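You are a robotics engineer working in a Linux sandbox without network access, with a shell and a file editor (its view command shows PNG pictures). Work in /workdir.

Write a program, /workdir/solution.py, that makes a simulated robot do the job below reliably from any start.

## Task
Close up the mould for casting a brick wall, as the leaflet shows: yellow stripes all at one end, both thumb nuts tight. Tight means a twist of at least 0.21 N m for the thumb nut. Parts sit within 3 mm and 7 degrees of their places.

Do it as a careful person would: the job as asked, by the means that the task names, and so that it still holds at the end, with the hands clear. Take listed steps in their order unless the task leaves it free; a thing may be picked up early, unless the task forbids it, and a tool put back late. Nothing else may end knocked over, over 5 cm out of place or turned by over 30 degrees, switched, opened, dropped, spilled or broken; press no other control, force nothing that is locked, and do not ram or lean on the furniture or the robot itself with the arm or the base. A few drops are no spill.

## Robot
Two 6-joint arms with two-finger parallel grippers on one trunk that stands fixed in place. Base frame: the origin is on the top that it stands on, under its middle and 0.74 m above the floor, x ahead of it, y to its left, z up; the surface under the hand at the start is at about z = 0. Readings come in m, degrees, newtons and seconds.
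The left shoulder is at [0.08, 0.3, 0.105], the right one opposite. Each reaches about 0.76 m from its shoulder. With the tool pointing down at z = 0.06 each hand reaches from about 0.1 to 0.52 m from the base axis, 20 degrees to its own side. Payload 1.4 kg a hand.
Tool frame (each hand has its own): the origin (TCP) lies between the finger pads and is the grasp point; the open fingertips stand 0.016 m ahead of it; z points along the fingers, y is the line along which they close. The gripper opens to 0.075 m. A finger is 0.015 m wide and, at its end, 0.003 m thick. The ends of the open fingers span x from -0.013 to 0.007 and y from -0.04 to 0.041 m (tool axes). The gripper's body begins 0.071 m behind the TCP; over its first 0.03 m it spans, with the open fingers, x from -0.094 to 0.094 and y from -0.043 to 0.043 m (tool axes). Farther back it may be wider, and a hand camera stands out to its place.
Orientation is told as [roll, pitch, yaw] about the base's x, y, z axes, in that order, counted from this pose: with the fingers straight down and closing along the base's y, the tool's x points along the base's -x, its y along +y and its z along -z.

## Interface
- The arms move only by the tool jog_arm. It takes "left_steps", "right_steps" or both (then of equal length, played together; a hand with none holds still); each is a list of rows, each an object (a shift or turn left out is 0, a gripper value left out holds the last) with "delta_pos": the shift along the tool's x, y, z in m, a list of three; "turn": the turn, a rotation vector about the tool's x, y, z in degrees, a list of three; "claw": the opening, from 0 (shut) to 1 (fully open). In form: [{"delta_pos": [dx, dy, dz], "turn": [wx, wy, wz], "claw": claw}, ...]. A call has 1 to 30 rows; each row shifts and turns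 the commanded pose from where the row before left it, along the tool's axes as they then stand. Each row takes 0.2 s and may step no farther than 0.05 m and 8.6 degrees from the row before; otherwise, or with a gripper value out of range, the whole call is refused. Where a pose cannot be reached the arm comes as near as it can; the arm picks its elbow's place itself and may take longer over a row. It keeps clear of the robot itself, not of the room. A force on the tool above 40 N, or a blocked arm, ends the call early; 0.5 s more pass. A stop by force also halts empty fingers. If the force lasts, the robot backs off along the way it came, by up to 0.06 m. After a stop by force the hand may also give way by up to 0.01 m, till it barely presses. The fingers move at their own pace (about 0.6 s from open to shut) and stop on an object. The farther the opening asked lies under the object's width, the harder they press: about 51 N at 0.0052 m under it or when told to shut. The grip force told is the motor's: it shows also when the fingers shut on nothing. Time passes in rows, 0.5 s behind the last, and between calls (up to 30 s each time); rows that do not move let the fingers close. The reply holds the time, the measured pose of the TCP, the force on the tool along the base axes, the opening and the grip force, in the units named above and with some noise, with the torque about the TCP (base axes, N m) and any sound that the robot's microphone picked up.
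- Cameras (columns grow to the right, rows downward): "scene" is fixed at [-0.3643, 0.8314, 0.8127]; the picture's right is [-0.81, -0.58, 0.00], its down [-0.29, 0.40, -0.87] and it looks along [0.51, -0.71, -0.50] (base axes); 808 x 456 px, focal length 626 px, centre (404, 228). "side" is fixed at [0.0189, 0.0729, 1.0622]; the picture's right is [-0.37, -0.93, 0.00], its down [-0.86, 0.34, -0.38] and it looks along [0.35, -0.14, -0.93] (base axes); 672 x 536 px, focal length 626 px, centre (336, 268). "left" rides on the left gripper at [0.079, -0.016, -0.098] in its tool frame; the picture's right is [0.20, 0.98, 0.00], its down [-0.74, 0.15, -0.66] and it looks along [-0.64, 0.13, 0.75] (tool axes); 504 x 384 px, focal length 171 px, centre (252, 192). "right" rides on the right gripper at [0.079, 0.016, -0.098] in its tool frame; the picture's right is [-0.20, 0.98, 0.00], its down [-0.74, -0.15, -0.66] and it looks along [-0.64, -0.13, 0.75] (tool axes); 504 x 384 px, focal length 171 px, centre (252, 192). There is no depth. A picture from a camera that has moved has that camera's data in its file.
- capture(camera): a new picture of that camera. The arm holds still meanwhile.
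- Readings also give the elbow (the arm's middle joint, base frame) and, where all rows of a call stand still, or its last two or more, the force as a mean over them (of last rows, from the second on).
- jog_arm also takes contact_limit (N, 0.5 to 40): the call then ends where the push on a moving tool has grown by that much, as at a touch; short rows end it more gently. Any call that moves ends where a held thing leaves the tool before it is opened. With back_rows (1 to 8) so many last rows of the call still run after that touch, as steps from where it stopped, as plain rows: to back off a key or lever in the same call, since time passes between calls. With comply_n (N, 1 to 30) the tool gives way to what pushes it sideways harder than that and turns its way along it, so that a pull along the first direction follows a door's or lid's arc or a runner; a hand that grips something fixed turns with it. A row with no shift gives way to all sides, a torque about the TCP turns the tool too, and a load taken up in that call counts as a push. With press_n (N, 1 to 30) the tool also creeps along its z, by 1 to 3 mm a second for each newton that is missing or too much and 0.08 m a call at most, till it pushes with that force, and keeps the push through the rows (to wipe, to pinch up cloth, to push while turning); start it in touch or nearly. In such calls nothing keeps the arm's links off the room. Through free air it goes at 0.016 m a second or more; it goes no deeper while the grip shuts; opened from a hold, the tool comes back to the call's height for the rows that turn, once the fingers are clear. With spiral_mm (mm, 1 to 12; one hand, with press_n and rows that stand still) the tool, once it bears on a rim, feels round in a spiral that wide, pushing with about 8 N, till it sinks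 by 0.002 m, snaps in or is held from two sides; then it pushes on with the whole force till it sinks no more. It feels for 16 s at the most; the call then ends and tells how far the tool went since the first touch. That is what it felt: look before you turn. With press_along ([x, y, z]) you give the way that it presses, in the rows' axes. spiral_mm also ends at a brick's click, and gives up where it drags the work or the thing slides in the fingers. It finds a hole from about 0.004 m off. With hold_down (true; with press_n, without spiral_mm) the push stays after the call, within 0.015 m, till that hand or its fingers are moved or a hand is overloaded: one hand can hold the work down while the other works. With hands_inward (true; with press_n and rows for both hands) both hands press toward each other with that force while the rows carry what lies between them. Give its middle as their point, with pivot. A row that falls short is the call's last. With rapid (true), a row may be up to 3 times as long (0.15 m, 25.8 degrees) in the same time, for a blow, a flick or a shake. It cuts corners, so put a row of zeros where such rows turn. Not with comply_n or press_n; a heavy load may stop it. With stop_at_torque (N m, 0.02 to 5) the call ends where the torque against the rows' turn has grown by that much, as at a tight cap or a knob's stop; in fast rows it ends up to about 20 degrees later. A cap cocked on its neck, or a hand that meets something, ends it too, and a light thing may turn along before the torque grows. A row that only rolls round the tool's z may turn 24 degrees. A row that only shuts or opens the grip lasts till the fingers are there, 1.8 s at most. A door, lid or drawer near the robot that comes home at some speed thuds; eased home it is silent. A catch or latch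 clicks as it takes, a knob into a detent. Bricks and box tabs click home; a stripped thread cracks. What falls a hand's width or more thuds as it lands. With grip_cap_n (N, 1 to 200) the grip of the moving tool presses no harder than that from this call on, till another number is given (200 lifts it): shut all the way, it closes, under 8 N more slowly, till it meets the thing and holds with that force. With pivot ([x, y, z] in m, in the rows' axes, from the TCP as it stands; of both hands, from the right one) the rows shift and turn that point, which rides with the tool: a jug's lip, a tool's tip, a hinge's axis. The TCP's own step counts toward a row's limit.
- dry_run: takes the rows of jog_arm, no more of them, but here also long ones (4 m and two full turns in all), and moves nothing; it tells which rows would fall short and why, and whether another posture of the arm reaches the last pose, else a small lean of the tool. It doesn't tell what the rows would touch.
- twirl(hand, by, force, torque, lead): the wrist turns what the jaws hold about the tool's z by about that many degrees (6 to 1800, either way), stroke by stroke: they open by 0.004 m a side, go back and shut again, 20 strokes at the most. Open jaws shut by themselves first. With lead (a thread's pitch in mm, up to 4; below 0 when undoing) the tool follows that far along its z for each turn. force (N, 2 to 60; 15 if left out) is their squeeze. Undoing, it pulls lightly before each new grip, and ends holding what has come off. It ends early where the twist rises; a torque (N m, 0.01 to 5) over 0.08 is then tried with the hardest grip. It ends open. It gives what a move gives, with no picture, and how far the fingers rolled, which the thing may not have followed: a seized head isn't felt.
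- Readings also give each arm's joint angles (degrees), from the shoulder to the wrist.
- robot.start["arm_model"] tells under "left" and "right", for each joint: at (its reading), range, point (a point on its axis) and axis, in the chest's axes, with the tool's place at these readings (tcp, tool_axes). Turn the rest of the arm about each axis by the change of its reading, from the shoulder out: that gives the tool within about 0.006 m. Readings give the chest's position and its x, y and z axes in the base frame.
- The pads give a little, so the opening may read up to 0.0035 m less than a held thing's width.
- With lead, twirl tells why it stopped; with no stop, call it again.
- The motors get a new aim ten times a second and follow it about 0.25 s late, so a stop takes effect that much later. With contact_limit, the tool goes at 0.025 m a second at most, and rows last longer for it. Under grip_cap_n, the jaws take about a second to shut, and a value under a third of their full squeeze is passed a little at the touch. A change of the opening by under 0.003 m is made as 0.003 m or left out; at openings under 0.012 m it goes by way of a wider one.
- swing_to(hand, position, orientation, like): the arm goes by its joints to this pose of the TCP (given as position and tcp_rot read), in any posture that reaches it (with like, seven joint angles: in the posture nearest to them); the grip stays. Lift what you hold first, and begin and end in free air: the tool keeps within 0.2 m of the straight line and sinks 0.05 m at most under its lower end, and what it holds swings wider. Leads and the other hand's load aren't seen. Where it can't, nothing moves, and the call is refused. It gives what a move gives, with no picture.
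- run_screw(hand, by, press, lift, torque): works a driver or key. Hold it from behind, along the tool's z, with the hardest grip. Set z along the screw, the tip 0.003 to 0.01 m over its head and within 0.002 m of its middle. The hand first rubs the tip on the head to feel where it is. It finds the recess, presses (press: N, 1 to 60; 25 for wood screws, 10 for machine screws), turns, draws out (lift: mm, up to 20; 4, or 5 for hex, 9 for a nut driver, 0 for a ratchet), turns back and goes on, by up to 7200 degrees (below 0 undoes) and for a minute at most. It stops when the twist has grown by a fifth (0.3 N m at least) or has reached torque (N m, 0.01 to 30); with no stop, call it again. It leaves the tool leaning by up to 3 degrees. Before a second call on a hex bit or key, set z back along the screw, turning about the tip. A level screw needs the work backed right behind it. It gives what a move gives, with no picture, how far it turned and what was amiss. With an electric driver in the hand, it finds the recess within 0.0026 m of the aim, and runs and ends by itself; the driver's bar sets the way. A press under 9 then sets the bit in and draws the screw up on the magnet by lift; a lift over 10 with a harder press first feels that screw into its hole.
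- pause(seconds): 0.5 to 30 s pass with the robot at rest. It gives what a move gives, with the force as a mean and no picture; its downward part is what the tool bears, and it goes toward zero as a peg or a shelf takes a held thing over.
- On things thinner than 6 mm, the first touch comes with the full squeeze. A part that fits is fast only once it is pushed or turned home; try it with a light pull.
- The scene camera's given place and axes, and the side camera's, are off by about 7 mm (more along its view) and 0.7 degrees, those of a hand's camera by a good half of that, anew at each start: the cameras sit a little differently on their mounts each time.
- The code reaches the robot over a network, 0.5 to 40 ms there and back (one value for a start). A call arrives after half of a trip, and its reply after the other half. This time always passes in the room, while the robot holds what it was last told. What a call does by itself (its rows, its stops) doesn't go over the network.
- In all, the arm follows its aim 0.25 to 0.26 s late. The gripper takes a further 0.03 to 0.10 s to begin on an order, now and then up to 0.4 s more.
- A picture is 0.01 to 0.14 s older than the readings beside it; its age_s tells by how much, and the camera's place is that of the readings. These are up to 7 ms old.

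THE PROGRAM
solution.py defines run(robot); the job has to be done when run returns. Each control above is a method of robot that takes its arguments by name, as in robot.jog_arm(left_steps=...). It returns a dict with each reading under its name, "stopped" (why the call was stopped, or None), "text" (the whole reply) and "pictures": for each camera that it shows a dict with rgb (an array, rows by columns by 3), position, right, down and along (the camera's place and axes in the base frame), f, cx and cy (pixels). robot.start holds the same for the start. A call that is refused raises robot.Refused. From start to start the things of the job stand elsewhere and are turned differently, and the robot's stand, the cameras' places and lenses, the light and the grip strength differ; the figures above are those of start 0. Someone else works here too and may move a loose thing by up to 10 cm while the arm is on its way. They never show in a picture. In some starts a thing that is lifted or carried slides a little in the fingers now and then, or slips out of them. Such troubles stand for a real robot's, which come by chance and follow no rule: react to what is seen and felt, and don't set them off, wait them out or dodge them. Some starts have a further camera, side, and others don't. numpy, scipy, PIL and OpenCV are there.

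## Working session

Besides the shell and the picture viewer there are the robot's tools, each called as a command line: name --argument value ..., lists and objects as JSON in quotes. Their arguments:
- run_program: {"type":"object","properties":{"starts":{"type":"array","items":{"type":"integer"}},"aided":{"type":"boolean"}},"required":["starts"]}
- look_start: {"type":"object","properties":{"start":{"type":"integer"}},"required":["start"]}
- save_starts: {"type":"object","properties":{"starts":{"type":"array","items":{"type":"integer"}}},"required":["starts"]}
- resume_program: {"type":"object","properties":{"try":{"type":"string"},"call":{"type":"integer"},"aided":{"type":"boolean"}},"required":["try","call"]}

Start 0 reads:
time_s: 0.0
left_position: [0.398, 0.2978, 0.1311]
left_tcp_rot: [-0.2, -0.1, 0.1]
left_force: [0.6, -0.6, -0.5]
left_wrist_torque: [0.02, 0.01, 0.01]
left_grip_width: 0.075
left_gripper_force: 0.1
left_joint angles: [0.2, 24.8, 0.0, 72.9, 82.2, 89.8, 0.3]
left_elbow: [0.1908, 0.2991, 0.3451]
right_position: [0.3999, -0.298, 0.1305]
right_tcp_rot: [0.2, -0.4, -0.2]
right_force: [-0.2, 0.2, -0.3]
right_wrist_torque: [0.01, -0.03, -0.01]
right_grip_width: 0.075
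right_gripper_force: 0.2
right_joint angles: [0.2, 24.9, 0.0, 72.8, 81.9, 89.8, 0.4]
right_elbow: [0.1911, -0.2998, 0.3439]
chest position: [0.0002, 0.0, 0.105]
chest axes: [[1.0, 0.0, 0.0], [0.0, 1.0, 0.0], [0.0, 0.0, 1.0]]
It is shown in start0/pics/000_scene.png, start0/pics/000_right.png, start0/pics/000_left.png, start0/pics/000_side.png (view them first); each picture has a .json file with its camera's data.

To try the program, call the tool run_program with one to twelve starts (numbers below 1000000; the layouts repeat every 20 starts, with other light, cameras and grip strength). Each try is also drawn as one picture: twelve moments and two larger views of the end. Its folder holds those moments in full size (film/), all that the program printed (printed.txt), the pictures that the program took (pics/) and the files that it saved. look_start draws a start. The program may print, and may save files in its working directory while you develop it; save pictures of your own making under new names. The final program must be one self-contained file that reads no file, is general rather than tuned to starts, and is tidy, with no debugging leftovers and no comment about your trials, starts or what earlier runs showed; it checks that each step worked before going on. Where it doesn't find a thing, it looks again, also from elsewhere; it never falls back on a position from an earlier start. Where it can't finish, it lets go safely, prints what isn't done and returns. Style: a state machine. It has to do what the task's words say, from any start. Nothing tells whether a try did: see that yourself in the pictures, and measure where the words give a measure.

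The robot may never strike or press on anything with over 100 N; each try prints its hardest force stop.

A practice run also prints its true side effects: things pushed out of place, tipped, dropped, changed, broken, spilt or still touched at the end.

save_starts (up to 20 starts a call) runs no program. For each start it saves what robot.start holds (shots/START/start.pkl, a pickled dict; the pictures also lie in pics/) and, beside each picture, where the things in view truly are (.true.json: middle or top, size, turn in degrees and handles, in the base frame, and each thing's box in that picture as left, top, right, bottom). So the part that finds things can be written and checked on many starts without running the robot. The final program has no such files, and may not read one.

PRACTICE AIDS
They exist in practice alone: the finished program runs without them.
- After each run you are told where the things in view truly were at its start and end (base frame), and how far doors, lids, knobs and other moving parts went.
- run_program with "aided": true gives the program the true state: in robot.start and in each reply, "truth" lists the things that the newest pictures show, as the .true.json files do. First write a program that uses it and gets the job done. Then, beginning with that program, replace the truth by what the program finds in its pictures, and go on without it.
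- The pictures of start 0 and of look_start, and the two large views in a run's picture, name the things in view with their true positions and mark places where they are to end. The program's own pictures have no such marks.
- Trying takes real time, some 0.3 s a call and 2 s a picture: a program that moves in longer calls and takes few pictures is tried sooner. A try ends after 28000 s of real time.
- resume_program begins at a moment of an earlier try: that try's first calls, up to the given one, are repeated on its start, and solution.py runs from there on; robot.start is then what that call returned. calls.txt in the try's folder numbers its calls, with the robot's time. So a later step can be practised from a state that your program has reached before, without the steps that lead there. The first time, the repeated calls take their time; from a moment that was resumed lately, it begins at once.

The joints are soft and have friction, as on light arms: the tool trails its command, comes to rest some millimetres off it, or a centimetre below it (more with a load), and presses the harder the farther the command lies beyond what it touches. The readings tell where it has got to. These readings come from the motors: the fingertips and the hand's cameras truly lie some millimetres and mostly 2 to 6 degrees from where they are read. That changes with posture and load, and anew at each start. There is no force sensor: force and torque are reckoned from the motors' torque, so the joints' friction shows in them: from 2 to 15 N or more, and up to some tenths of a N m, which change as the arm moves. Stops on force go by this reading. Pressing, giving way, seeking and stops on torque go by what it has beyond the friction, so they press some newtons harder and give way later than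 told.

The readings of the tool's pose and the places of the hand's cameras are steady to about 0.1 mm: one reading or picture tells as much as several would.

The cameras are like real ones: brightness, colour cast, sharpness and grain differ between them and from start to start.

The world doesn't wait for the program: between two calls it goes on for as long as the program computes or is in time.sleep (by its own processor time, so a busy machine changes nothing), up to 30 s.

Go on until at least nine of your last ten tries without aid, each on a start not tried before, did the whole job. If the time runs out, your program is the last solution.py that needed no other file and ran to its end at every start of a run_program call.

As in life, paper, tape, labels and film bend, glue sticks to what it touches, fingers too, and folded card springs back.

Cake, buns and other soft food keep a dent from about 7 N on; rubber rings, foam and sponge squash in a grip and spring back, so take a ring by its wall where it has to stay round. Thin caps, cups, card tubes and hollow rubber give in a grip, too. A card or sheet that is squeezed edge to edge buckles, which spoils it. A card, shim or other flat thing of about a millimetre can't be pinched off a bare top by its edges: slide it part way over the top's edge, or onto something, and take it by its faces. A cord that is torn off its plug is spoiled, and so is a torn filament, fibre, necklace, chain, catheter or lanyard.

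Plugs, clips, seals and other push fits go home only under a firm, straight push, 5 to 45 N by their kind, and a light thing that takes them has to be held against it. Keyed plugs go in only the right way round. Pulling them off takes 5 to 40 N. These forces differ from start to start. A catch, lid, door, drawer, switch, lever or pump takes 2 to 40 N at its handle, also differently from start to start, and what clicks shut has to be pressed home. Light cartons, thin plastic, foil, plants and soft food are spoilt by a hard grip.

```bash
cd /workdir; ls -laR . | head -50; cat start0/pics/*.json
```

```text
.:
total 16
drwxr-xr-x  4 agent agent 4096 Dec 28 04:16 .
drwxr-xr-x 22 root  root  4096 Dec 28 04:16 ..
drwxr-xr-x  2 agent agent 4096 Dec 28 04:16 pics
drwxr-xr-x  3 agent agent 4096 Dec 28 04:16 start0

./pics:
total 8
drwxr-xr-x 2 agent agent 4096 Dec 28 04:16 .
drwxr-xr-x 4 agent agent 4096 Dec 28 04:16 ..

./start0:
total 12
drwxr-xr-x 3 agent agent 4096 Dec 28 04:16 .
drwxr-xr-x 4 agent agent 4096 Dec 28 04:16 ..
drwxr-xr-x 2 agent agent 4096 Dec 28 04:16 pics

./start0/pics:
total 1648
drwxr-xr-x 2 agent agent   4096 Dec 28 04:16 .
drwxr-xr-x 3 agent agent   4096 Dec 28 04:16 ..
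-rw-r--r-- 1 agent agent    198 Jan  1  1970 000_left.json
-rw-r--r-- 1 agent agent 280816 Jan  1  1970 000_left.png
-rw-r--r-- 1 agent agent    197 Jan  1  1970 000_right.json
-rw-r--r-- 1 agent agent 288833 Jan  1  1970 000_right.png
-rw-r--r-- 1 agent agent    199 Jan  1  1970 000_scene.json
-rw-r--r-- 1 agent agent 540518 Jan  1  1970 000_scene.png
-rw-r--r-- 1 agent agent    198 Jan  1  1970 000_side.json
-rw-r--r-- 1 agent agent 547372 Jan  1  1970 000_side.png
{"position": [0.3193, 0.2829, 0.2283], "right": [-0.2046, 0.9789, -0.004], "down": [0.7376, 0.1569, 0.6567], "along": [0.6435, 0.1315, -0.7541], "f": 170.6, "cx": 252.0, "cy": 192.0, "age_s": 0.026}{"position": [0.3209, -0.2818, 0.228], "right": [0.2059, 0.9786, 0.003], "down": [0.7345, -0.1566, 0.6603], "along": [0.6466, -0.1337, -0.751], "f": 170.6, "cx": 252.0, "cy": 192.0, "age_s": 0.024}{"position": [-0.3643, 0.8314, 0.8127], "right": [-0.813, -0.5823, 0.0], "down": [-0.2893, 0.4039, -0.8678], "along": [0.5054, -0.7055, -0.4969], "f": 626.4, "cx": 404.0, "cy": 228.0, "age_s": 0.074}{"position": [0.0189, 0.0729, 1.0622], "right": [-0.3687, -0.9295, 0.0], "down": [-0.8609, 0.3415, -0.3772], "along": [0.3506, -0.1391, -0.9261], "f": 626.3, "cx": 336.0, "cy": 268.0, "age_s": 0.06}
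```

View /workdir/start0/pics/000_scene.png

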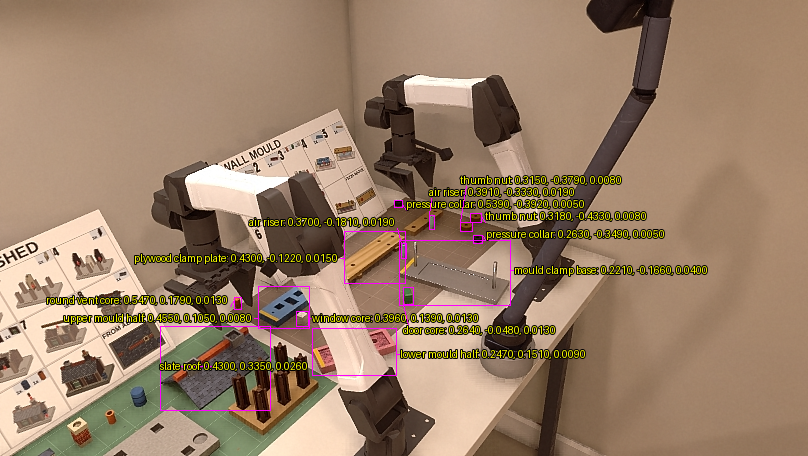

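View /workdir/start0/pics/000_side.png

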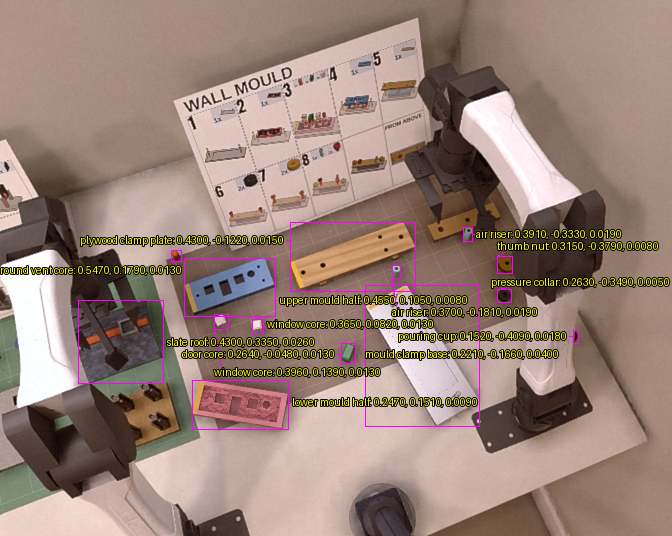

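View /workdir/start0/pics/000_left.png

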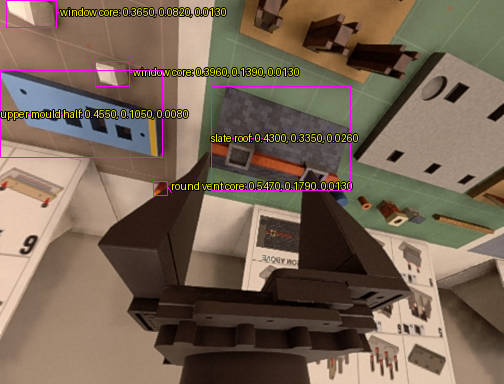

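View /workdir/start0/pics/000_right.png

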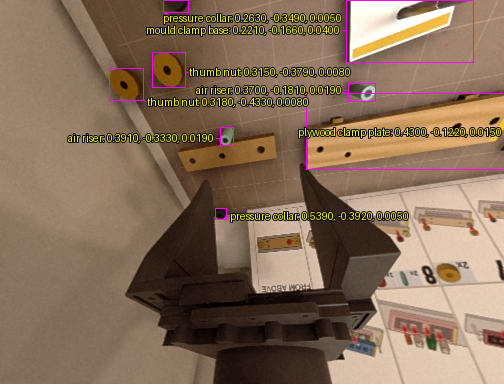

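save_starts --starts '[0,1,2,3,4,5,6,7,8,9,10,11,12,13,14,15,16,17,18,19]'

```text
shots/0: start.pkl, pics/000_scene.true.json, pics/000_right.true.json, pics/000_left.true.json, pics/000_side.true.json
shots/1: start.pkl, pics/000_scene.true.json, pics/000_right.true.json, pics/000_left.true.json, pics/000_side.true.json
shots/2: start.pkl, pics/000_scene.true.json, pics/000_right.true.json, pics/000_left.true.json, pics/000_side.true.json
shots/3: start.pkl, pics/000_scene.true.json, pics/000_right.true.json, pics/000_left.true.json, pics/000_side.true.json
shots/4: start.pkl, pics/000_scene.true.json, pics/000_right.true.json, pics/000_left.true.json, pics/000_side.true.json
shots/5: start.pkl, pics/000_scene.true.json, pics/000_right.true.json, pics/000_left.true.json, pics/000_side.true.json
shots/6: start.pkl, pics/000_scene.true.json, pics/000_right.true.json, pics/000_left.true.json, pics/000_side.true.json
shots/7: start.pkl, pics/000_scene.true.json, pics/000_right.true.json, pics/000_left.true.json, pics/000_side.true.json
shots/8: start.pkl, pics/000_scene.true.json, pics/000_right.true.json, pics/000_left.true.json, pics/000_side.true.json
shots/9: start.pkl, pics/000_scene.true.json, pics/000_right.true.json, pics/000_left.true.json, pics/000_side.true.json
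shots/10: start.pkl, pics/000_scene.true.json, pics/000_right.true.json, pics/000_left.true.json, pics/000_side.true.json
shots/11: start.pkl, pics/000_scene.true.json, pics/000_right.true.json, pics/000_left.true.json, pics/000_side.true.json
shots/12: start.pkl, pics/000_scene.true.json, pics/000_right.true.json, pics/000_left.true.json, pics/000_side.true.json
shots/13: start.pkl, pics/000_scene.true.json, pics/000_right.true.json, pics/000_left.true.json, pics/000_side.true.json
shots/14: start.pkl, pics/000_scene.true.json, pics/000_right.true.json, pics/000_left.true.json, pics/000_side.true.json
shots/15: start.pkl, pics/000_scene.true.json, pics/000_right.true.json, pics/000_left.true.json, pics/000_side.true.json
shots/16: start.pkl, pics/000_scene.true.json, pics/000_right.true.json, pics/000_left.true.json, pics/000_side.true.json
shots/17: start.pkl, pics/000_scene.true.json, pics/000_right.true.json, pics/000_left.true.json, pics/000_side.true.json
shots/18: start.pkl, pics/000_scene.true.json, pics/000_right.true.json, pics/000_left.true.json, pics/000_side.true.json
shots/19: start.pkl, pics/000_scene.true.json, pics/000_right.true.json, pics/000_left.true.json, pics/000_side.true.json
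```

```bash
cd /workdir; ls -R shots | head -40; ls pics | head; cat shots/0/*side*.true.json shots/0/pics/*side*.true.json 2>/dev/null; nproc; free -g; python3 -c "import sys, numpy, scipy, cv2, PIL; print(sys.version, numpy.__version__, scipy.__version__, cv2.__version__, PIL.__version__)"; pip list 2>/dev/null; which gcc g++ cc
```

```text
shots:
0
1
10
11
12
13
14
15
16
17
18
19
2
3
4
5
6
7
8
9

shots/0:
pics
start.pkl

shots/0/pics:
000_left.json
000_left.png
000_left.true.json
000_right.json
000_right.png
000_right.true.json
000_scene.json
000_scene.png
000_scene.true.json
000_side.json
000_side.png
000_side.true.json

{"time_s": 0.0, "things": [{"name": "mould clamp base", "centre": [0.221, -0.166, 0.04], "size": [0.236, 0.084, 0.08], "yaw": -172.0, "tilt": 0, "foot_top_z": [0.0, 0.08], "box": [365, 285, 479, 426]}, {"name": "lower mould half", "centre": [0.247, 0.151, 0.009], "size": [0.15, 0.056, 0.018], "yaw": -120.0, "tilt": 0, "foot_top_z": [0.0, 0.018], "box": [192, 380, 288, 429]}, {"name": "window core", "centre": [0.396, 0.139, 0.013], "size": [0.016, 0.016, 0.025], "yaw": -176.0, "tilt": 0, "foot_top_z": [0.0, 0.025], "box": [214, 314, 228, 329]}, {"name": "door core", "centre": [0.264, -0.048, 0.013], "size": [0.016, 0.028, 0.025], "yaw": -133.0, "tilt": 0, "foot_top_z": [0.0, 0.025], "box": [341, 343, 355, 363]}, {"name": "window core", "centre": [0.365, 0.082, 0.013], "size": [0.016, 0.016, 0.025], "yaw": -101.0, "tilt": 0, "foot_top_z": [0.0, 0.025], "box": [252, 319, 263, 333]}, {"name": "round vent core", "centre": [0.547, 0.179, 0.013], "size": [0.013, 0.013, 0.025], "yaw": 13.0, "tilt": 0, "foot_top_z": [0.0, 0.025], "box": [171, 250, 181, 261]}, {"name": "upper mould half", "centre": [0.455, 0.105, 0.008], "size": [0.15, 0.056, 0.016], "yaw":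 -90.0, "tilt": 0, "foot_top_z": [0.0, 0.016], "box": [184, 258, 275, 316]}, {"name": "plywood clamp plate", "centre": [0.43, -0.122, 0.015], "size": [0.224, 0.054, 0.01], "yaw": -89.0, "tilt": 0, "foot_top_z": [0.01, 0.02], "box": [290, 222, 415, 291]}, {"name": "pressure collar", "centre": [0.263, -0.349, 0.005], "size": [0.022, 0.022, 0.01], "yaw": -142.0, "tilt": 0, "foot_top_z": [0.0, 0.01], "box": [497, 289, 511, 302]}, {"name": "pressure collar", "centre": [0.539, -0.392, 0.005], "size": [0.022, 0.022, 0.01], "yaw": 144.0, "tilt": 0, "foot_top_z": [0.0, 0.01]}, {"name": "pouring cup", "centre": [0.152, -0.409, 0.018], "size": [0.028, 0.028, 0.036], "yaw": -14.0, "tilt": 0, "foot_top_z": [0.0, 0.036], "box": [573, 330, 578, 343]}, {"name": "air riser", "centre": [0.37, -0.181, 0.019], "size": [0.012, 0.012, 0.038], "yaw": 123.0, "tilt": 0, "foot_top_z": [0.0, 0.038], "box": [392, 265, 400, 278]}, {"name": "air riser", "centre": [0.391, -0.333, 0.019], "size": [0.012, 0.012, 0.038], "yaw": 36.0, "tilt": 0, "foot_top_z": [0.0, 0.038], "box": [463, 227, 472, 241]}, {"name": "thumb nut", "centre": [0.315, -0.379, 0.008], "size": [0.03, 0.03, 0.015], "yaw": -31.0, "tilt": 0, "foot_top_z": [0.0, 0.015], "box": [497, 256, 512, 273]}, {"name": "thumb nut", "centre": [0.318, -0.433, 0.008], "size": [0.03, 0.03, 0.015], "yaw": -73.0, "tilt": 0, "foot_top_z": [0.0, 0.015]}, {"name": "slate roof", "centre": [0.43, 0.335, 0.026], "size": [0.164, 0.112, 0.052], "yaw": -90.0, "tilt": 0, "foot_top_z": [0.0, 0.052], "box": [78, 300, 163, 383]}]}2
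               total        used        free      shared  buff/cache   available
Mem:               3           0           3           0           0           3
Swap:              0           0           0
3.13.15 (main, Aug  5 2026, 12:25:43) [GCC 15.3.0] 2.3.5 1.16.1 4.12.0 12.3.0which: no gcc in (/usr/local/sbin:/usr/local/bin:/usr/sbin:/usr/bin:/sbin:/bin)
which: no g++ in (/usr/local/sbin:/usr/local/bin:/usr/sbin:/usr/bin:/sbin:/bin)
which: no cc in (/usr/local/sbin:/usr/local/bin:/usr/sbin:/usr/bin:/sbin:/bin)
```

```bash
cd /workdir; mkdir -p v; cat > up.py <<'E'
import sys, cv2
# up.py src dst scale [x0 y0 x1 y1]
a=sys.argv
im=cv2.imread(a[1])
if len(a)>4:
    x0,y0,x1,y1=map(int,a[4:8]); im=im[y0:y1,x0:x1]
s=float(a[3])
cv2.imwrite(a[2],cv2.resize(im,None,fx=s,fy=s,interpolation=cv2.INTER_CUBIC))
E
python3 up.py shots/0/pics/000_side.png v/a.png 5 160 10 450 260
python3 up.py shots/0/pics/000_side.png v/b.png 4 160 190 600 450
python3 - <<'E'
import pickle
s=pickle.load(open('/workdir/shots/0/start.pkl','rb'))
for k,v in s.items():
    if k=='pictures':
        for c,p in v.items(): print(c,{a:(b if a!='rgb' else b.shape) for a,b in p.items()})
    else: print(k,repr(v))
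E
```

```text
stopped None
text 'time_s: 0.0\nleft_position: [0.398, 0.2978, 0.1311]\nleft_tcp_rot: [-0.2, -0.1, 0.1]\nleft_force: [0.6, -0.6, -0.5]\nleft_wrist_torque: [0.02, 0.01, 0.01]\nleft_grip_width: 0.075\nleft_gripper_force: 0.1\nleft_joint angles: [0.2, 24.8, 0.0, 72.9, 82.2, 89.8, 0.3]\nleft_elbow: [0.1908, 0.2991, 0.3451]\nright_position: [0.3999, -0.298, 0.1305]\nright_tcp_rot: [0.2, -0.4, -0.2]\nright_force: [-0.2, 0.2, -0.3]\nright_wrist_torque: [0.01, -0.03, -0.01]\nright_grip_width: 0.075\nright_gripper_force: 0.2\nright_joint angles: [0.2, 24.9, 0.0, 72.8, 81.9, 89.8, 0.4]\nright_elbow: [0.1911, -0.2998, 0.3439]\nchest position: [0.0002, 0.0, 0.105]\nchest axes: [[1.0, 0.0, 0.0], [0.0, 1.0, 0.0], [0.0, 0.0, 1.0]]'
time_s 0.0
left_position [0.398, 0.2978, 0.1311]
left_tcp_rot [-0.2, -0.1, 0.1]
left_force [0.6, -0.6, -0.5]
left_wrist_torque [0.02, 0.01, 0.01]
left_grip_width 0.075
left_gripper_force 0.1
left_joint angles [0.2, 24.8, 0.0, 72.9, 82.2, 89.8, 0.3]
left_elbow [0.1908, 0.2991, 0.3451]
right_position [0.3999, -0.298, 0.1305]
right_tcp_rot [0.2, -0.4, -0.2]
right_force [-0.2, 0.2, -0.3]
right_wrist_torque [0.01, -0.03, -0.01]
right_grip_width 0.075
right_gripper_force 0.2
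right_joint angles [0.2, 24.9, 0.0, 72.8, 81.9, 89.8, 0.4]
right_elbow [0.1911, -0.2998, 0.3439]
chest position [0.0002, 0.0, 0.105]
chest axes [[1.0, 0.0, 0.0], [0.0, 1.0, 0.0], [0.0, 0.0, 1.0]]
scene {'position': array([-0.3643,  0.8314,  0.8127]), 'right': array([-0.813 , -0.5823,  0.    ]), 'down': array([-0.2893,  0.4039, -0.8678]), 'along': array([ 0.5054, -0.7055, -0.4969]), 'f': 626.4, 'cx': 404.0, 'cy': 228.0, 'age_s': 0.074, 'rgb': (456, 808, 3)}
right {'position': array([ 0.3209, -0.2818,  0.228 ]), 'right': array([0.2059, 0.9786, 0.003 ]), 'down': array([ 0.7345, -0.1566,  0.6603]), 'along': array([ 0.6466, -0.1337, -0.751 ]), 'f': 170.6, 'cx': 252.0, 'cy': 192.0, 'age_s': 0.024, 'rgb': (384, 504, 3)}
left {'position': array([0.3193, 0.2829, 0.2283]), 'right': array([-0.2046,  0.9789, -0.004 ]), 'down': array([0.7376, 0.1569, 0.6567]), 'along': array([ 0.6435,  0.1315, -0.7541]), 'f': 170.6, 'cx': 252.0, 'cy': 192.0, 'age_s': 0.026, 'rgb': (384, 504, 3)}
side {'position': array([0.0189, 0.0729, 1.0622]), 'right': array([-0.3687, -0.9295,  0.    ]), 'down': array([-0.8609,  0.3415, -0.3772]), 'along': array([ 0.3506, -0.1391, -0.9261]), 'f': 626.3, 'cx': 336.0, 'cy': 268.0, 'age_s': 0.06, 'rgb': (536, 672, 3)}
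arm_model {'left': {'at': [0.24, 24.8, 0.0, 72.86, 82.2, 89.83, 0.33], 'range': [[-148.0, 173.0], [-88.0, 118.0], [0.0, 0.0], [2.0, 175.0], [-88.0, 88.0], [2.0, 178.0], [-118.0, 118.0]], 'point': [[0.06, 0.3, -0.0409], [0.08, 0.2999, 0.0], [0.08, 0.2999, 0.0], [0.1907, 0.2994, 0.2397], [0.4416, 0.2984, 0.2665], [0.4812, 0.2983, 0.1926], [0.4418, 0.2983, 0.1572]], 'axis': [[0.0, 0.0, -1.0], [0.0041, 1.0, 0.0], [0.0, 0.0, 0.0], [0.0041, 1.0, 0.0], [0.0041, 1.0, 0.0], [1.0, -0.0041, 0.0023], [-0.0023, 0.003, 1.0]], 'slides': [False, False, False, False, False, False, False], 'tcp': [0.3981, 0.2979, 0.0261], 'tool_axes': [[-1.0, -0.0016, -0.0023], [-0.0016, 1.0, -0.003], [0.0023, -0.003, -1.0]]}, 'right': {'at': [0.19, 24.92, 0.0, 72.78, 81.91, 89.83, 0.38], 'range': [[-148.0, 173.0], [-88.0, 118.0], [0.0, 0.0], [2.0, 175.0], [-88.0, 88.0], [2.0, 178.0], [-118.0, 118.0]], 'point': [[0.06, -0.3, -0.0409], [0.08, -0.2999, 0.0], [0.08, -0.2999, 0.0], [0.1912, -0.2995, 0.2395], [0.4421, -0.2987, 0.2661], [0.4821, -0.2986, 0.1924], [0.4428, -0.2986, 0.1568]], 'axis': [[0.0, 0.0, 1.0], [-0.0034, 1.0, 0.0], [0.0, 0.0, 0.0], [-0.0034, 1.0, 0.0], [-0.0034, 1.0, 0.0], [-1.0, -0.0034, -0.007], [0.007, 0.0031, -1.0]], 'slides': [False, False, False, False, False, False, False], 'tcp': [0.3997, -0.298, 0.0255], 'tool_axes': [[-1.0, 0.0033, -0.007], [0.0033, 1.0, 0.0031], [0.007, 0.0031, -1.0]]}}
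```

View /workdir/v/a.png

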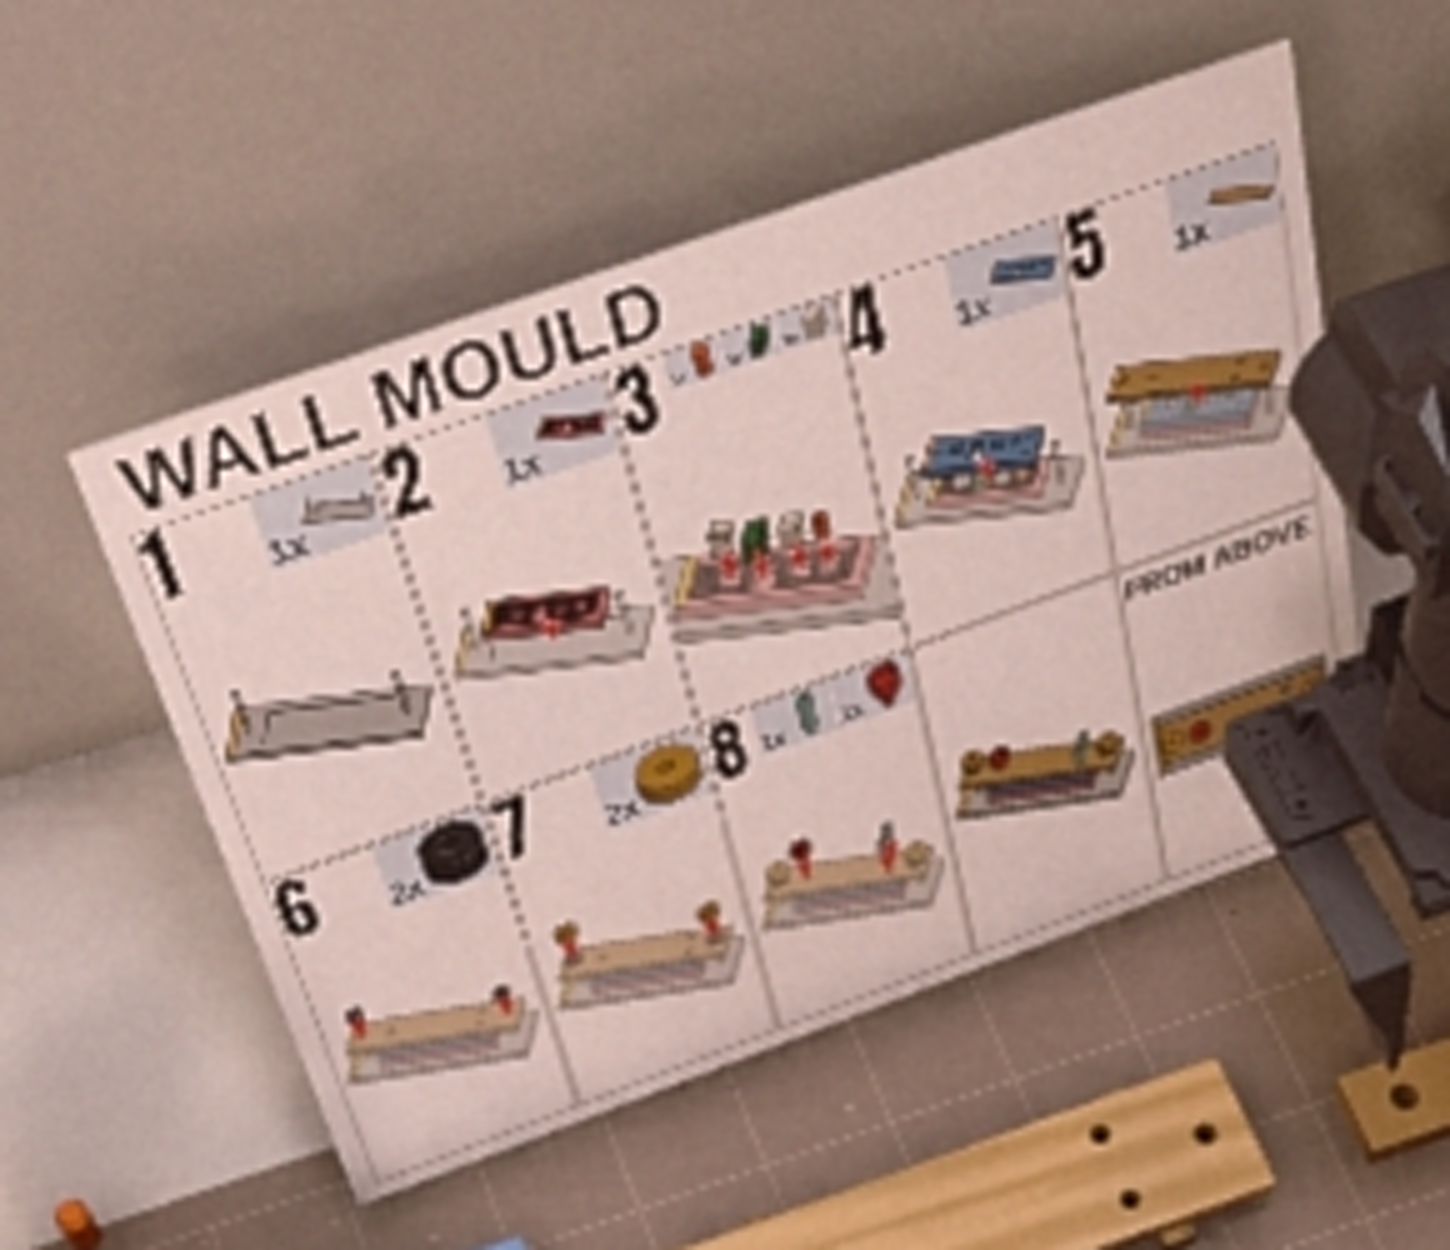

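View /workdir/v/b.png

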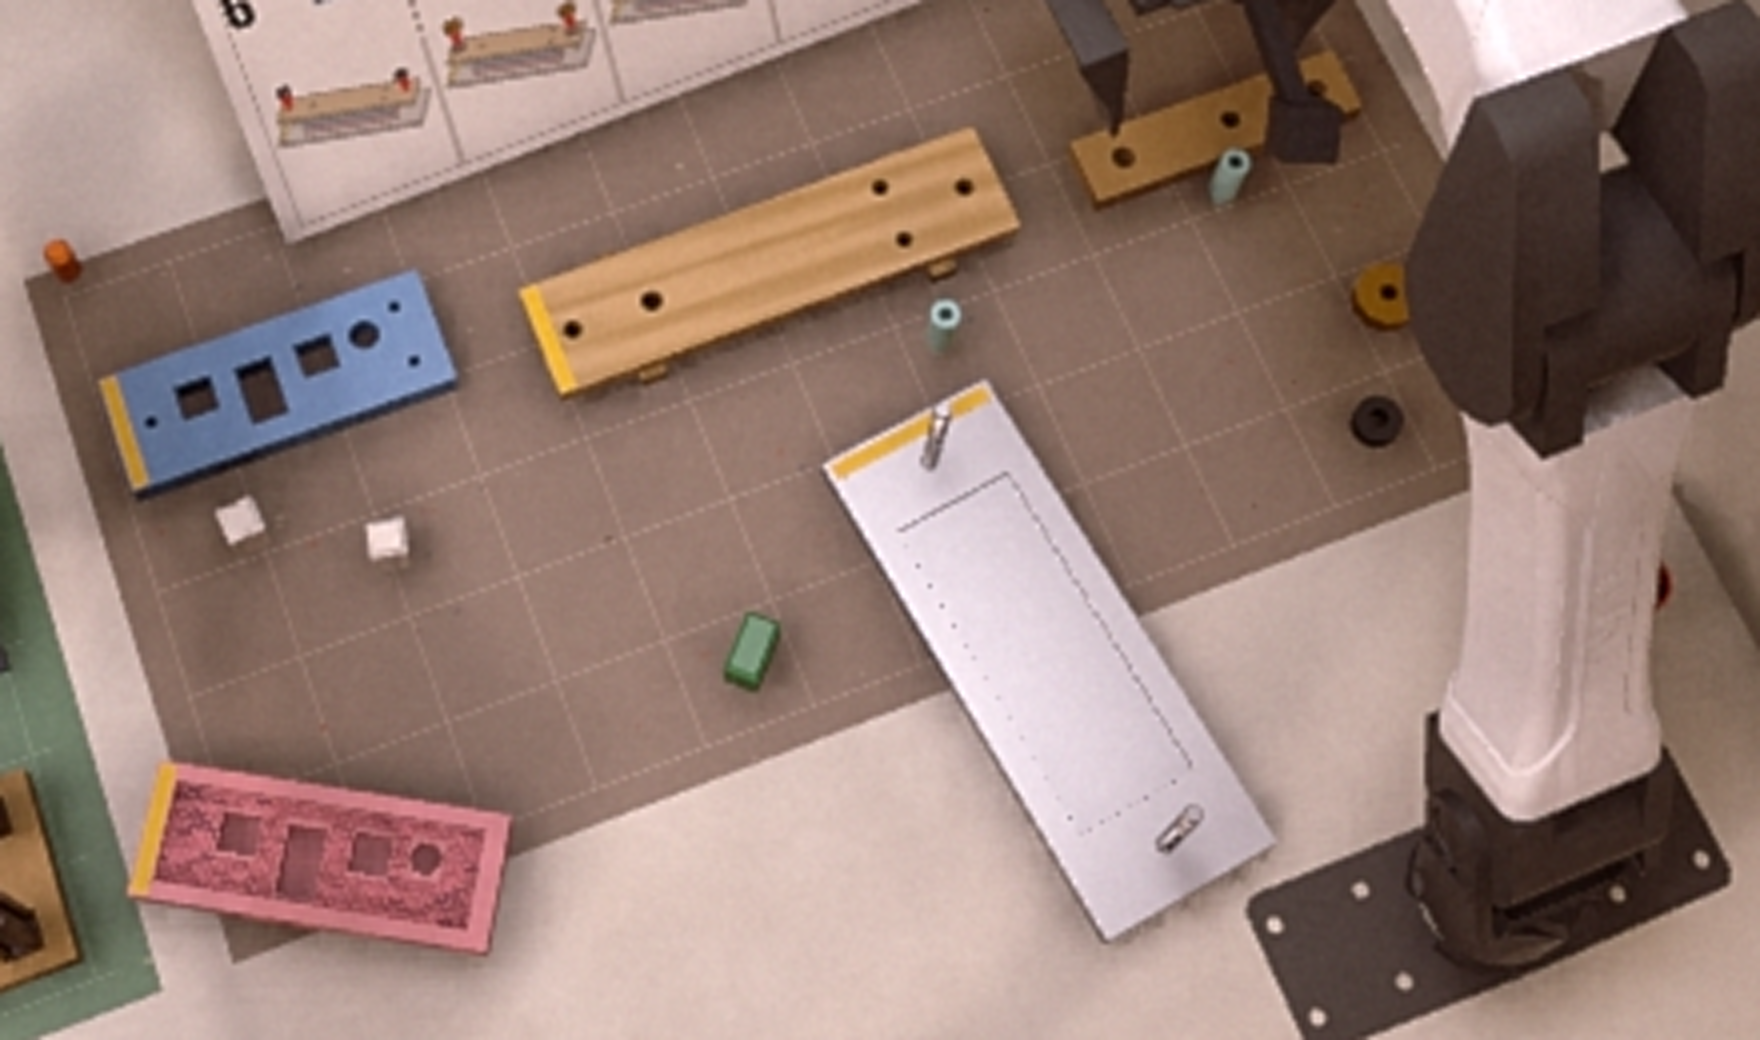

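```bash
cd /workdir; python3 - <<'E'
import json,glob,cv2,numpy as np,os
for s in range(20):
    T={}
    for f in glob.glob(f'shots/{s}/pics/*.true.json'):
        for t in json.load(open(f))['things']:
            T[(t['name'],tuple(t['centre']))]=t
    print(s, os.path.exists(f'shots/{s}/pics/000_side.png'), len(T), '; '.join(f"{t['name'].split()[0][:5]}{t['name'].split()[-1][:3]} {t['centre'][0]*1000:.0f},{t['centre'][1]*1000:.0f},{t['yaw']:.0f}"+(f" T{t['tilt']}" if t['tilt'] else '') for k,t in sorted(T.items())))
S={}
for s in range(20):
    for f in glob.glob(f'shots/{s}/pics/*.true.json'):
        for t in json.load(open(f))['things']:
            S.setdefault(t['name'],set()).add((tuple(t['size']),tuple(t['foot_top_z'])))
print(S)
for k in range(0,20,6):
    ims=[cv2.imread(f'shots/{s}/pics/000_side.png') for s in range(k,min(k+6,20))]
    ims=[cv2.resize(i,(672,536)) for i in ims]
    while len(ims)<6: ims.append(np.zeros_like(ims[0]))
    cv2.imwrite(f'v/side{k}.png',np.vstack([np.hstack(ims[:3]),np.hstack(ims[3:])]))
E
```

```text
0 True 16 airris 370,-181,123; airris 391,-333,36; doorcor 264,-48,-133; lowerhal 247,151,-120; mouldbas 221,-166,-172; plywopla 430,-122,-89; pouricup 152,-409,-14; presscol 263,-349,-142; presscol 539,-392,144; roundcor 547,179,13; slateroo 430,335,-90; thumbnut 315,-379,-31; thumbnut 318,-433,-73; upperhal 455,105,-90; windocor 365,82,-101; windocor 396,139,-176
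1 True 16 airris 368,-338,135; airris 475,-363,119; doorcor 89,99,150; lowerhal 264,63,177; mouldbas 308,-109,-85; plywopla 430,-125,-90; pouricup 495,-36,127; presscol 138,-216,129; presscol 205,-66,132; roundcor 308,144,-50; slateroo 430,335,-90; thumbnut 293,-417,-100; thumbnut 310,-275,89; upperhal 457,100,-68; windocor 124,-94,-8; windocor 271,216,-81
2 True 16 airris 65,-556,-179; airris 100,-586,-176; brickchi 475,272,-90; doorcor 264,-291,134; lowerhal 302,-369,-179; mouldbas 231,-497,180; plywopla 430,-425,-90; pouricup 453,-682,-33; presscol 501,-388,127; presscol 510,-586,-90; roundcor 426,-258,43; thumbnut 287,-673,-55; thumbnut 377,-703,78; upperhal 438,-155,-77; windocor 312,-312,130; windocor 344,-111,-40
3 True 16 airris 176,-532,163; airris 393,-695,111; brickchi 425,322,-90; doorcor 319,-285,174; lowerhal 136,-140,169; mouldbas 250,-323,-89; plywopla 380,-375,-90; pouricup 445,-616,148; presscol 126,-452,169; presscol 443,-233,173; roundcor 449,-410,112; thumbnut 253,-599,71; thumbnut 301,-519,-51; upperhal 338,-89,-135; windocor 174,-350,-56; windocor 382,-199,99
4 True 16 airris 115,-198,168; airris 241,-356,170; doorcor 374,2,90; lowerhal 236,154,17; mouldbas 288,-106,-96; plywopla 430,-125,-90; pouricup 491,-298,-37; presscol 175,-203,-42; presscol 351,-395,-32; roundcor 182,70,-138; slateroo 430,335,-90; thumbnut 198,-313,-49; thumbnut 305,-266,107; upperhal 436,184,-168; windocor 170,-110,25; windocor 202,16,39
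5 True 16 airris 70,-538,32; airris 364,-286,104; doorcor 314,-157,-170; lowerhal 193,-143,8; mouldbas 256,-323,86; plywopla 430,-325,-90; pouricup 125,-543,109; presscol 127,-457,73; presscol 473,-565,60; roundcor 350,1,57; thumbnut 235,-490,53; thumbnut 336,-515,64; upperhal 449,-63,-86; waterbut 475,266,-90; windocor 161,-263,101; windocor 401,-180,-97
6 True 16 airris 219,-180,-175; airris 346,-485,-70; doorcor 370,-138,-11; lowerhal 142,-79,-74; mouldbas 293,-234,-89; plywopla 430,-225,-90; pouricup 359,-440,-17; presscol 132,-381,-165; presscol 195,-380,-16; roundcor 225,-223,-146; slateroo 430,235,-90; thumbnut 293,-393,-113; thumbnut 303,-466,-24; upperhal 435,14,-98; windocor 173,33,-41; windocor 283,3,30
7 True 16 airris 323,-246,-94; airris 499,-388,96; doorcor 269,132,-145; lowerhal 128,80,94; mouldbas 221,-185,92; plywopla 380,-125,-90; pouricup 300,-50,-20; presscol 319,-371,148; presscol 442,-279,-114; roundcor 146,-120,55; slateroo 380,335,-90; thumbnut 214,-341,66; thumbnut 283,-420,77; upperhal 346,154,80; windocor 100,-153,-130; windocor 286,3,47
8 True 16 airris 331,-416,-32; airris 502,-159,-135; doorcor 290,-10,75; lowerhal 165,154,-22; mouldbas 232,-150,164; plywopla 430,-125,-90; pouricup 391,-283,-177; presscol 311,-346,168; presscol 480,-400,12; roundcor 302,152,47; slateroo 430,335,-90; thumbnut 217,-351,172; thumbnut 459,-343,146; upperhal 441,86,78; windocor 340,84,137; windocor 555,130,101
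9 True 16 airris 168,-306,-134; airris 368,-468,70; doorcor 349,64,42; lowerhal 173,79,-13; mouldbas 240,-110,-159; plywopla 431,-175,-90; pouricup 462,-452,105 T67; presscol 205,-254,-126; presscol 479,-318,72; roundcor 331,-250,-125; slateroo 431,285,-90; thumbnut 363,-400,103; thumbnut 504,-415,124; upperhal 425,84,-96; windocor 299,18,-160; windocor 452,-32,-114
10 True 16 airris 181,-402,41; airris 223,-429,56; doorcor 163,-7,-97; lowerhal 265,148,-169; mouldbas 235,-131,-32; plywopla 430,-125,-90; pouricup 253,-350,-99; presscol 329,-297,-33; presscol 481,-347,-35; roundcor 334,216,94; slateroo 430,335,-90; thumbnut 265,-296,-140; thumbnut 312,-360,86; upperhal 451,159,-87; windocor 222,49,-119; windocor 486,-39,-46
11 True 16 airris 296,-403,-104; airris 480,-298,-86; doorcor 314,14,-146; lowerhal 279,124,-90; mouldbas 219,-69,178; plywopla 430,-125,-90; pouricup 344,-208,-115; presscol 228,-147,163; presscol 277,-308,74; roundcor 221,11,22; slateroo 430,335,-90; thumbnut 177,-344,154; thumbnut 243,-210,126; upperhal 427,159,166; windocor 452,16,-30; windocor 495,-108,20
12 True 16 airris 187,-324,175; airris 369,-166,116; doorcor 554,146,156; lowerhal 183,202,161; mouldbas 163,-56,-106; plywopla 430,-125,-90; pouricup 232,-314,72; presscol 362,-99,-76; presscol 483,-359,160; roundcor 429,68,1; slateroo 430,335,-90; thumbnut 258,-223,-53; thumbnut 328,-213,134; upperhal 395,147,-12; windocor 276,-21,-107; windocor 288,-116,-18
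13 True 16 airris 266,-541,-43; airris 390,-281,-138; doorcor 36,-105,-108; lowerhal 208,39,-39; mouldbas 227,-233,-92; plywopla 330,-225,-90; pouricup 180,-399,39; presscol 97,-430,143; presscol 372,-407,-53; roundcor 398,-234,-95; thumbnut 152,-494,133; thumbnut 255,-410,116; upperhal 364,-19,-79; waterbut 375,366,-90; windocor 12,-176,165; windocor 331,103,179
14 True 16 airris 311,-282,39; airris 370,-162,10; doorcor 84,72,125; lowerhal 285,107,-112; mouldbas 294,-134,-88; plywopla 430,-125,-90; pouricup 193,-264,-55; presscol 375,-115,-60; presscol 560,-384,-68; roundcor 364,-222,-38; slateroo 430,335,-90; thumbnut 231,-373,-69; thumbnut 312,-341,99; upperhal 433,149,3; windocor 187,-180,-133; windocor 409,225,-68
15 True 16 airris 216,-247,77; airris 264,-255,89; doorcor 286,-217,8; lowerhal 216,19,-167; mouldbas 164,-130,-2; plywopla 380,-225,-90; pouricup 262,-296,81; presscol 303,-502,167; presscol 477,-447,-12; roundcor 269,116,-128; slateroo 380,235,-90; thumbnut 249,-420,-5; thumbnut 301,-417,-120; upperhal 384,-16,-99; windocor 144,-334,96; windocor 320,-150,-10
16 True 16 airris -31,-280,13; airris 368,-286,-180; doorcor 409,-65,162; lowerhal 134,113,157; mouldbas 201,-109,-85; plywopla 330,-125,-90; pouricup 95,-73,45; presscol -5,-184,-127; presscol 230,-406,-104; roundcor 424,143,44; slateroo 330,335,-90; thumbnut 204,-296,168; thumbnut 374,-415,-51; upperhal 355,105,-90; windocor 240,178,150; windocor 279,75,-118
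17 True 16 airris 292,-423,-178; airris 380,-206,77; doorcor 498,215,144; lowerhal 158,18,-125; mouldbas 295,-120,-90; plywopla 430,-125,-90; pouricup 373,-138,6; presscol 224,-317,113; presscol 508,-163,73; roundcor 384,29,-174; slateroo 430,335,-90; thumbnut 137,-211,135; thumbnut 218,-410,34; upperhal 538,148,6; windocor 249,191,169; windocor 496,-12,84
18 True 16 airris 138,-183,-79; airris 238,-395,-122; doorcor 438,211,8; lowerhal 242,88,30; mouldbas 290,-121,-87; plywopla 430,-125,-90; pouricup 507,-401,-163; presscol 176,-320,59; presscol 495,-232,95; roundcor 212,-205,-161; slateroo 430,335,-90; thumbnut 331,-394,34; thumbnut 333,-297,-138; upperhal 428,85,-71; windocor 287,183,-1; windocor 369,-89,-49
19 True 16 airris 482,-321,-87; airris 491,-413,-69; doorcor 240,-204,-132; lowerhal 307,-37,-164; mouldbas 333,-302,94; plywopla 430,-325,-90; pouricup 124,-442,-123; presscol 166,-237,-134; presscol 194,-452,73; roundcor 213,-333,-14; thumbnut 324,-639,-175; thumbnut 501,-527,165; upperhal 577,-27,163; waterbut 475,266,-90; windocor 459,-466,109; windocor 486,-167,-7
{'mould clamp base': {((0.236, 0.084, 0.08), (0.0, 0.08))}, 'lower mould half': {((0.15, 0.056, 0.018), (0.0, 0.018))}, 'window core': {((0.016, 0.016, 0.025), (0.0, 0.025))}, 'door core': {((0.016, 0.028, 0.025), (0.0, 0.025))}, 'round vent core': {((0.013, 0.013, 0.025), (0.0, 0.025))}, 'upper mould half': {((0.15, 0.056, 0.016), (0.0, 0.016))}, 'plywood clamp plate': {((0.224, 0.054, 0.01), (0.01, 0.02))}, 'pressure collar': {((0.022, 0.022, 0.01), (0.0, 0.01))}, 'pouring cup': {((0.028, 0.028, 0.036), (0.0, 0.036)), ((0.028, 0.028, 0.036), (-0.01, 0.033))}, 'air riser': {((0.012, 0.012, 0.038), (0.0, 0.038))}, 'thumb nut': {((0.03, 0.03, 0.015), (0.0, 0.015))}, 'slate roof': {((0.164, 0.112, 0.052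), (0.0, 0.052))}, 'brick chimney': {((0.022, 0.022, 0.042), (0.0, 0.042))}, 'water butt': {((0.022, 0.022, 0.03), (0.0, 0.03))}}
```

View /workdir/v/side0.png

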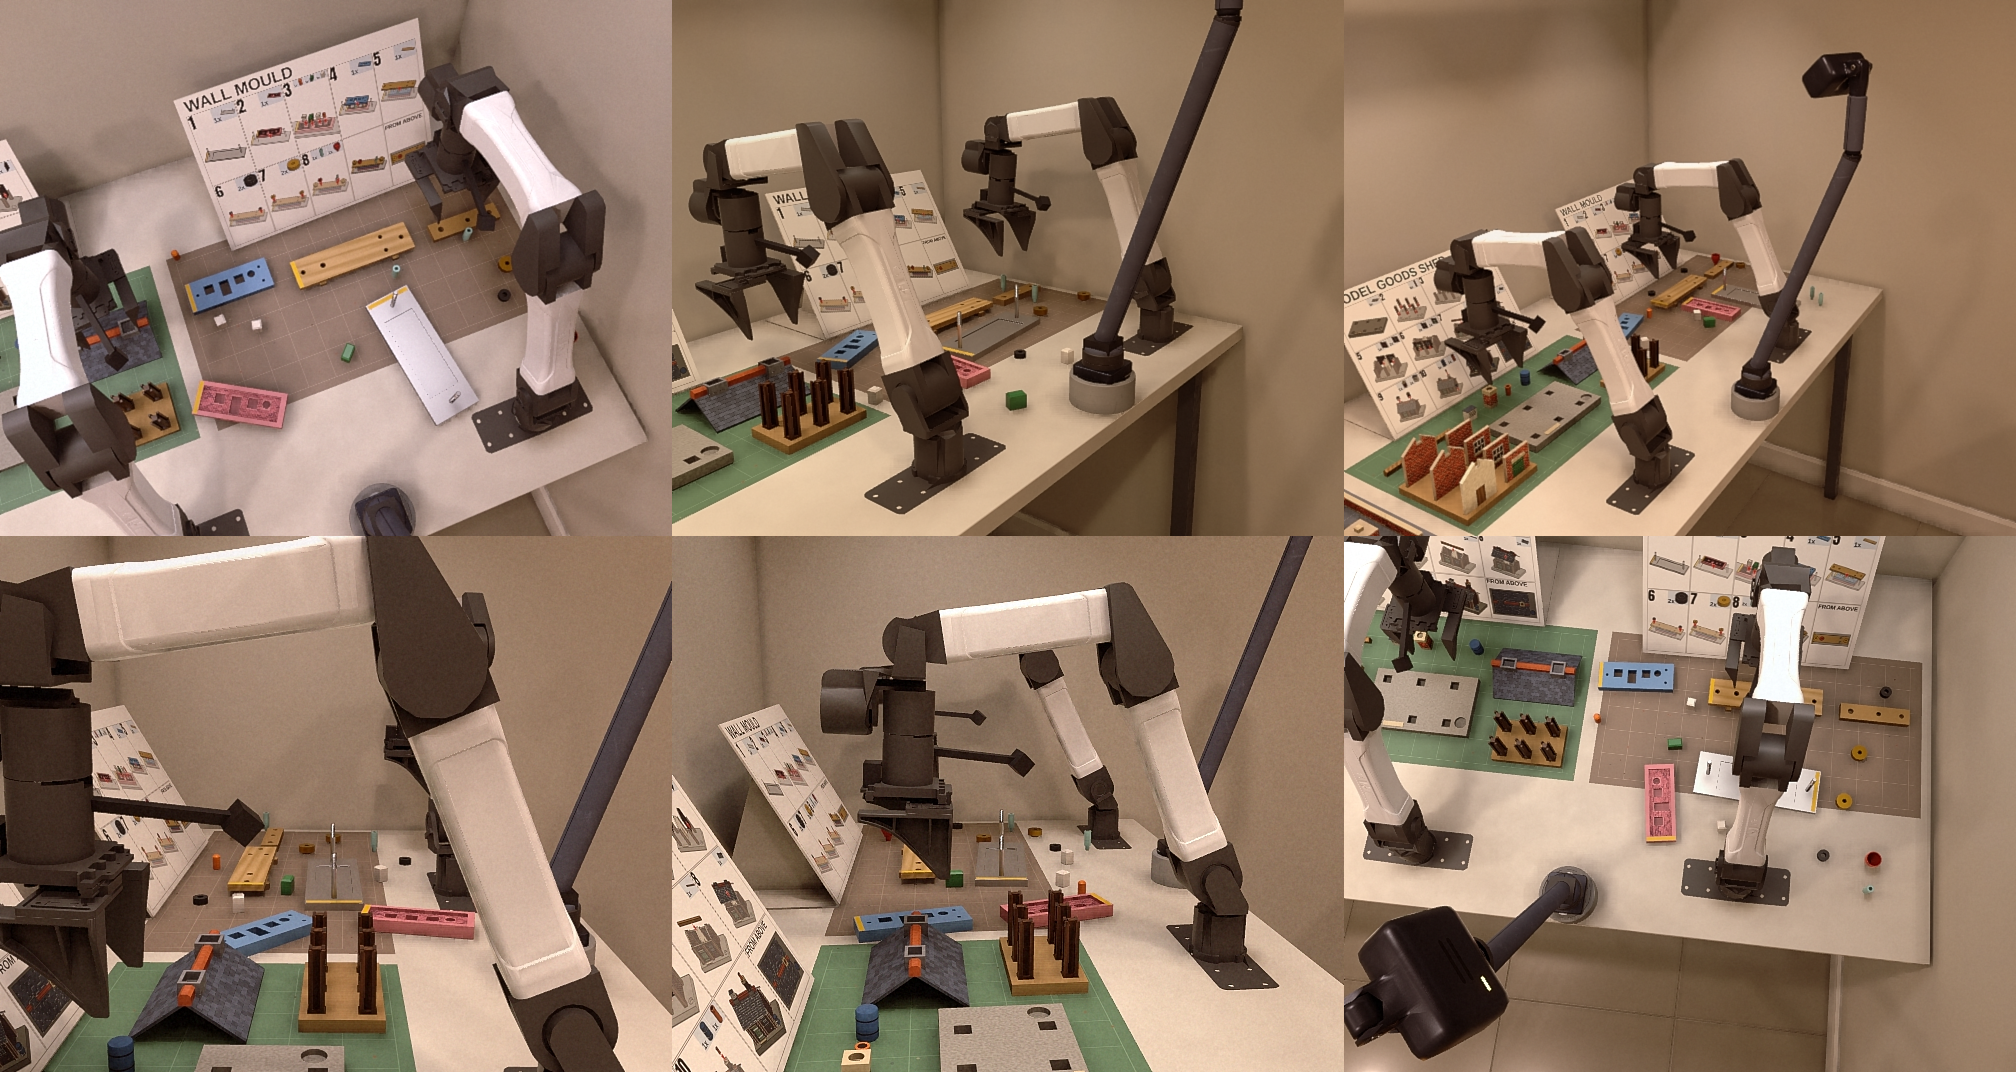

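look_start --start 1

```text
time_s: 0.0
left_position: [0.3987, 0.2979, 0.127]
left_tcp_rot: [-0.2, -0.2, 0.2]
left_force: [-0.4, -0.5, -0.1]
left_wrist_torque: [0.0, 0.0, -0.02]
left_grip_width: 0.075
left_gripper_force: 0.1
left_joint angles: [0.2, 24.8, 0.0, 73.8, 81.2, 89.8, 0.4]
left_elbow: [0.191, 0.2991, 0.345]
right_position: [0.3972, -0.2988, 0.1298]
right_tcp_rot: [0.2, 0.6, 0.6]
right_force: [0.4, 0.5, 0.0]
right_wrist_torque: [-0.03, 0.0, -0.03]
right_grip_width: 0.075
right_gripper_force: 0.0
right_joint angles: [0.2, 25.3, 0.0, 72.6, 82.7, 89.8, -0.4]
right_elbow: [0.193, -0.3, 0.3439]
chest position: [0.0, -0.0001, 0.1049]
chest axes: [[1.0, 0.0, 0.0], [0.0, 1.0, 0.0], [0.0, 0.0, 1.0]]
pictures: runs/002_start1/pics/000_scene.png, runs/002_start1/pics/000_right.png, runs/002_start1/pics/000_left.png, runs/002_start1/pics/000_side.png
```

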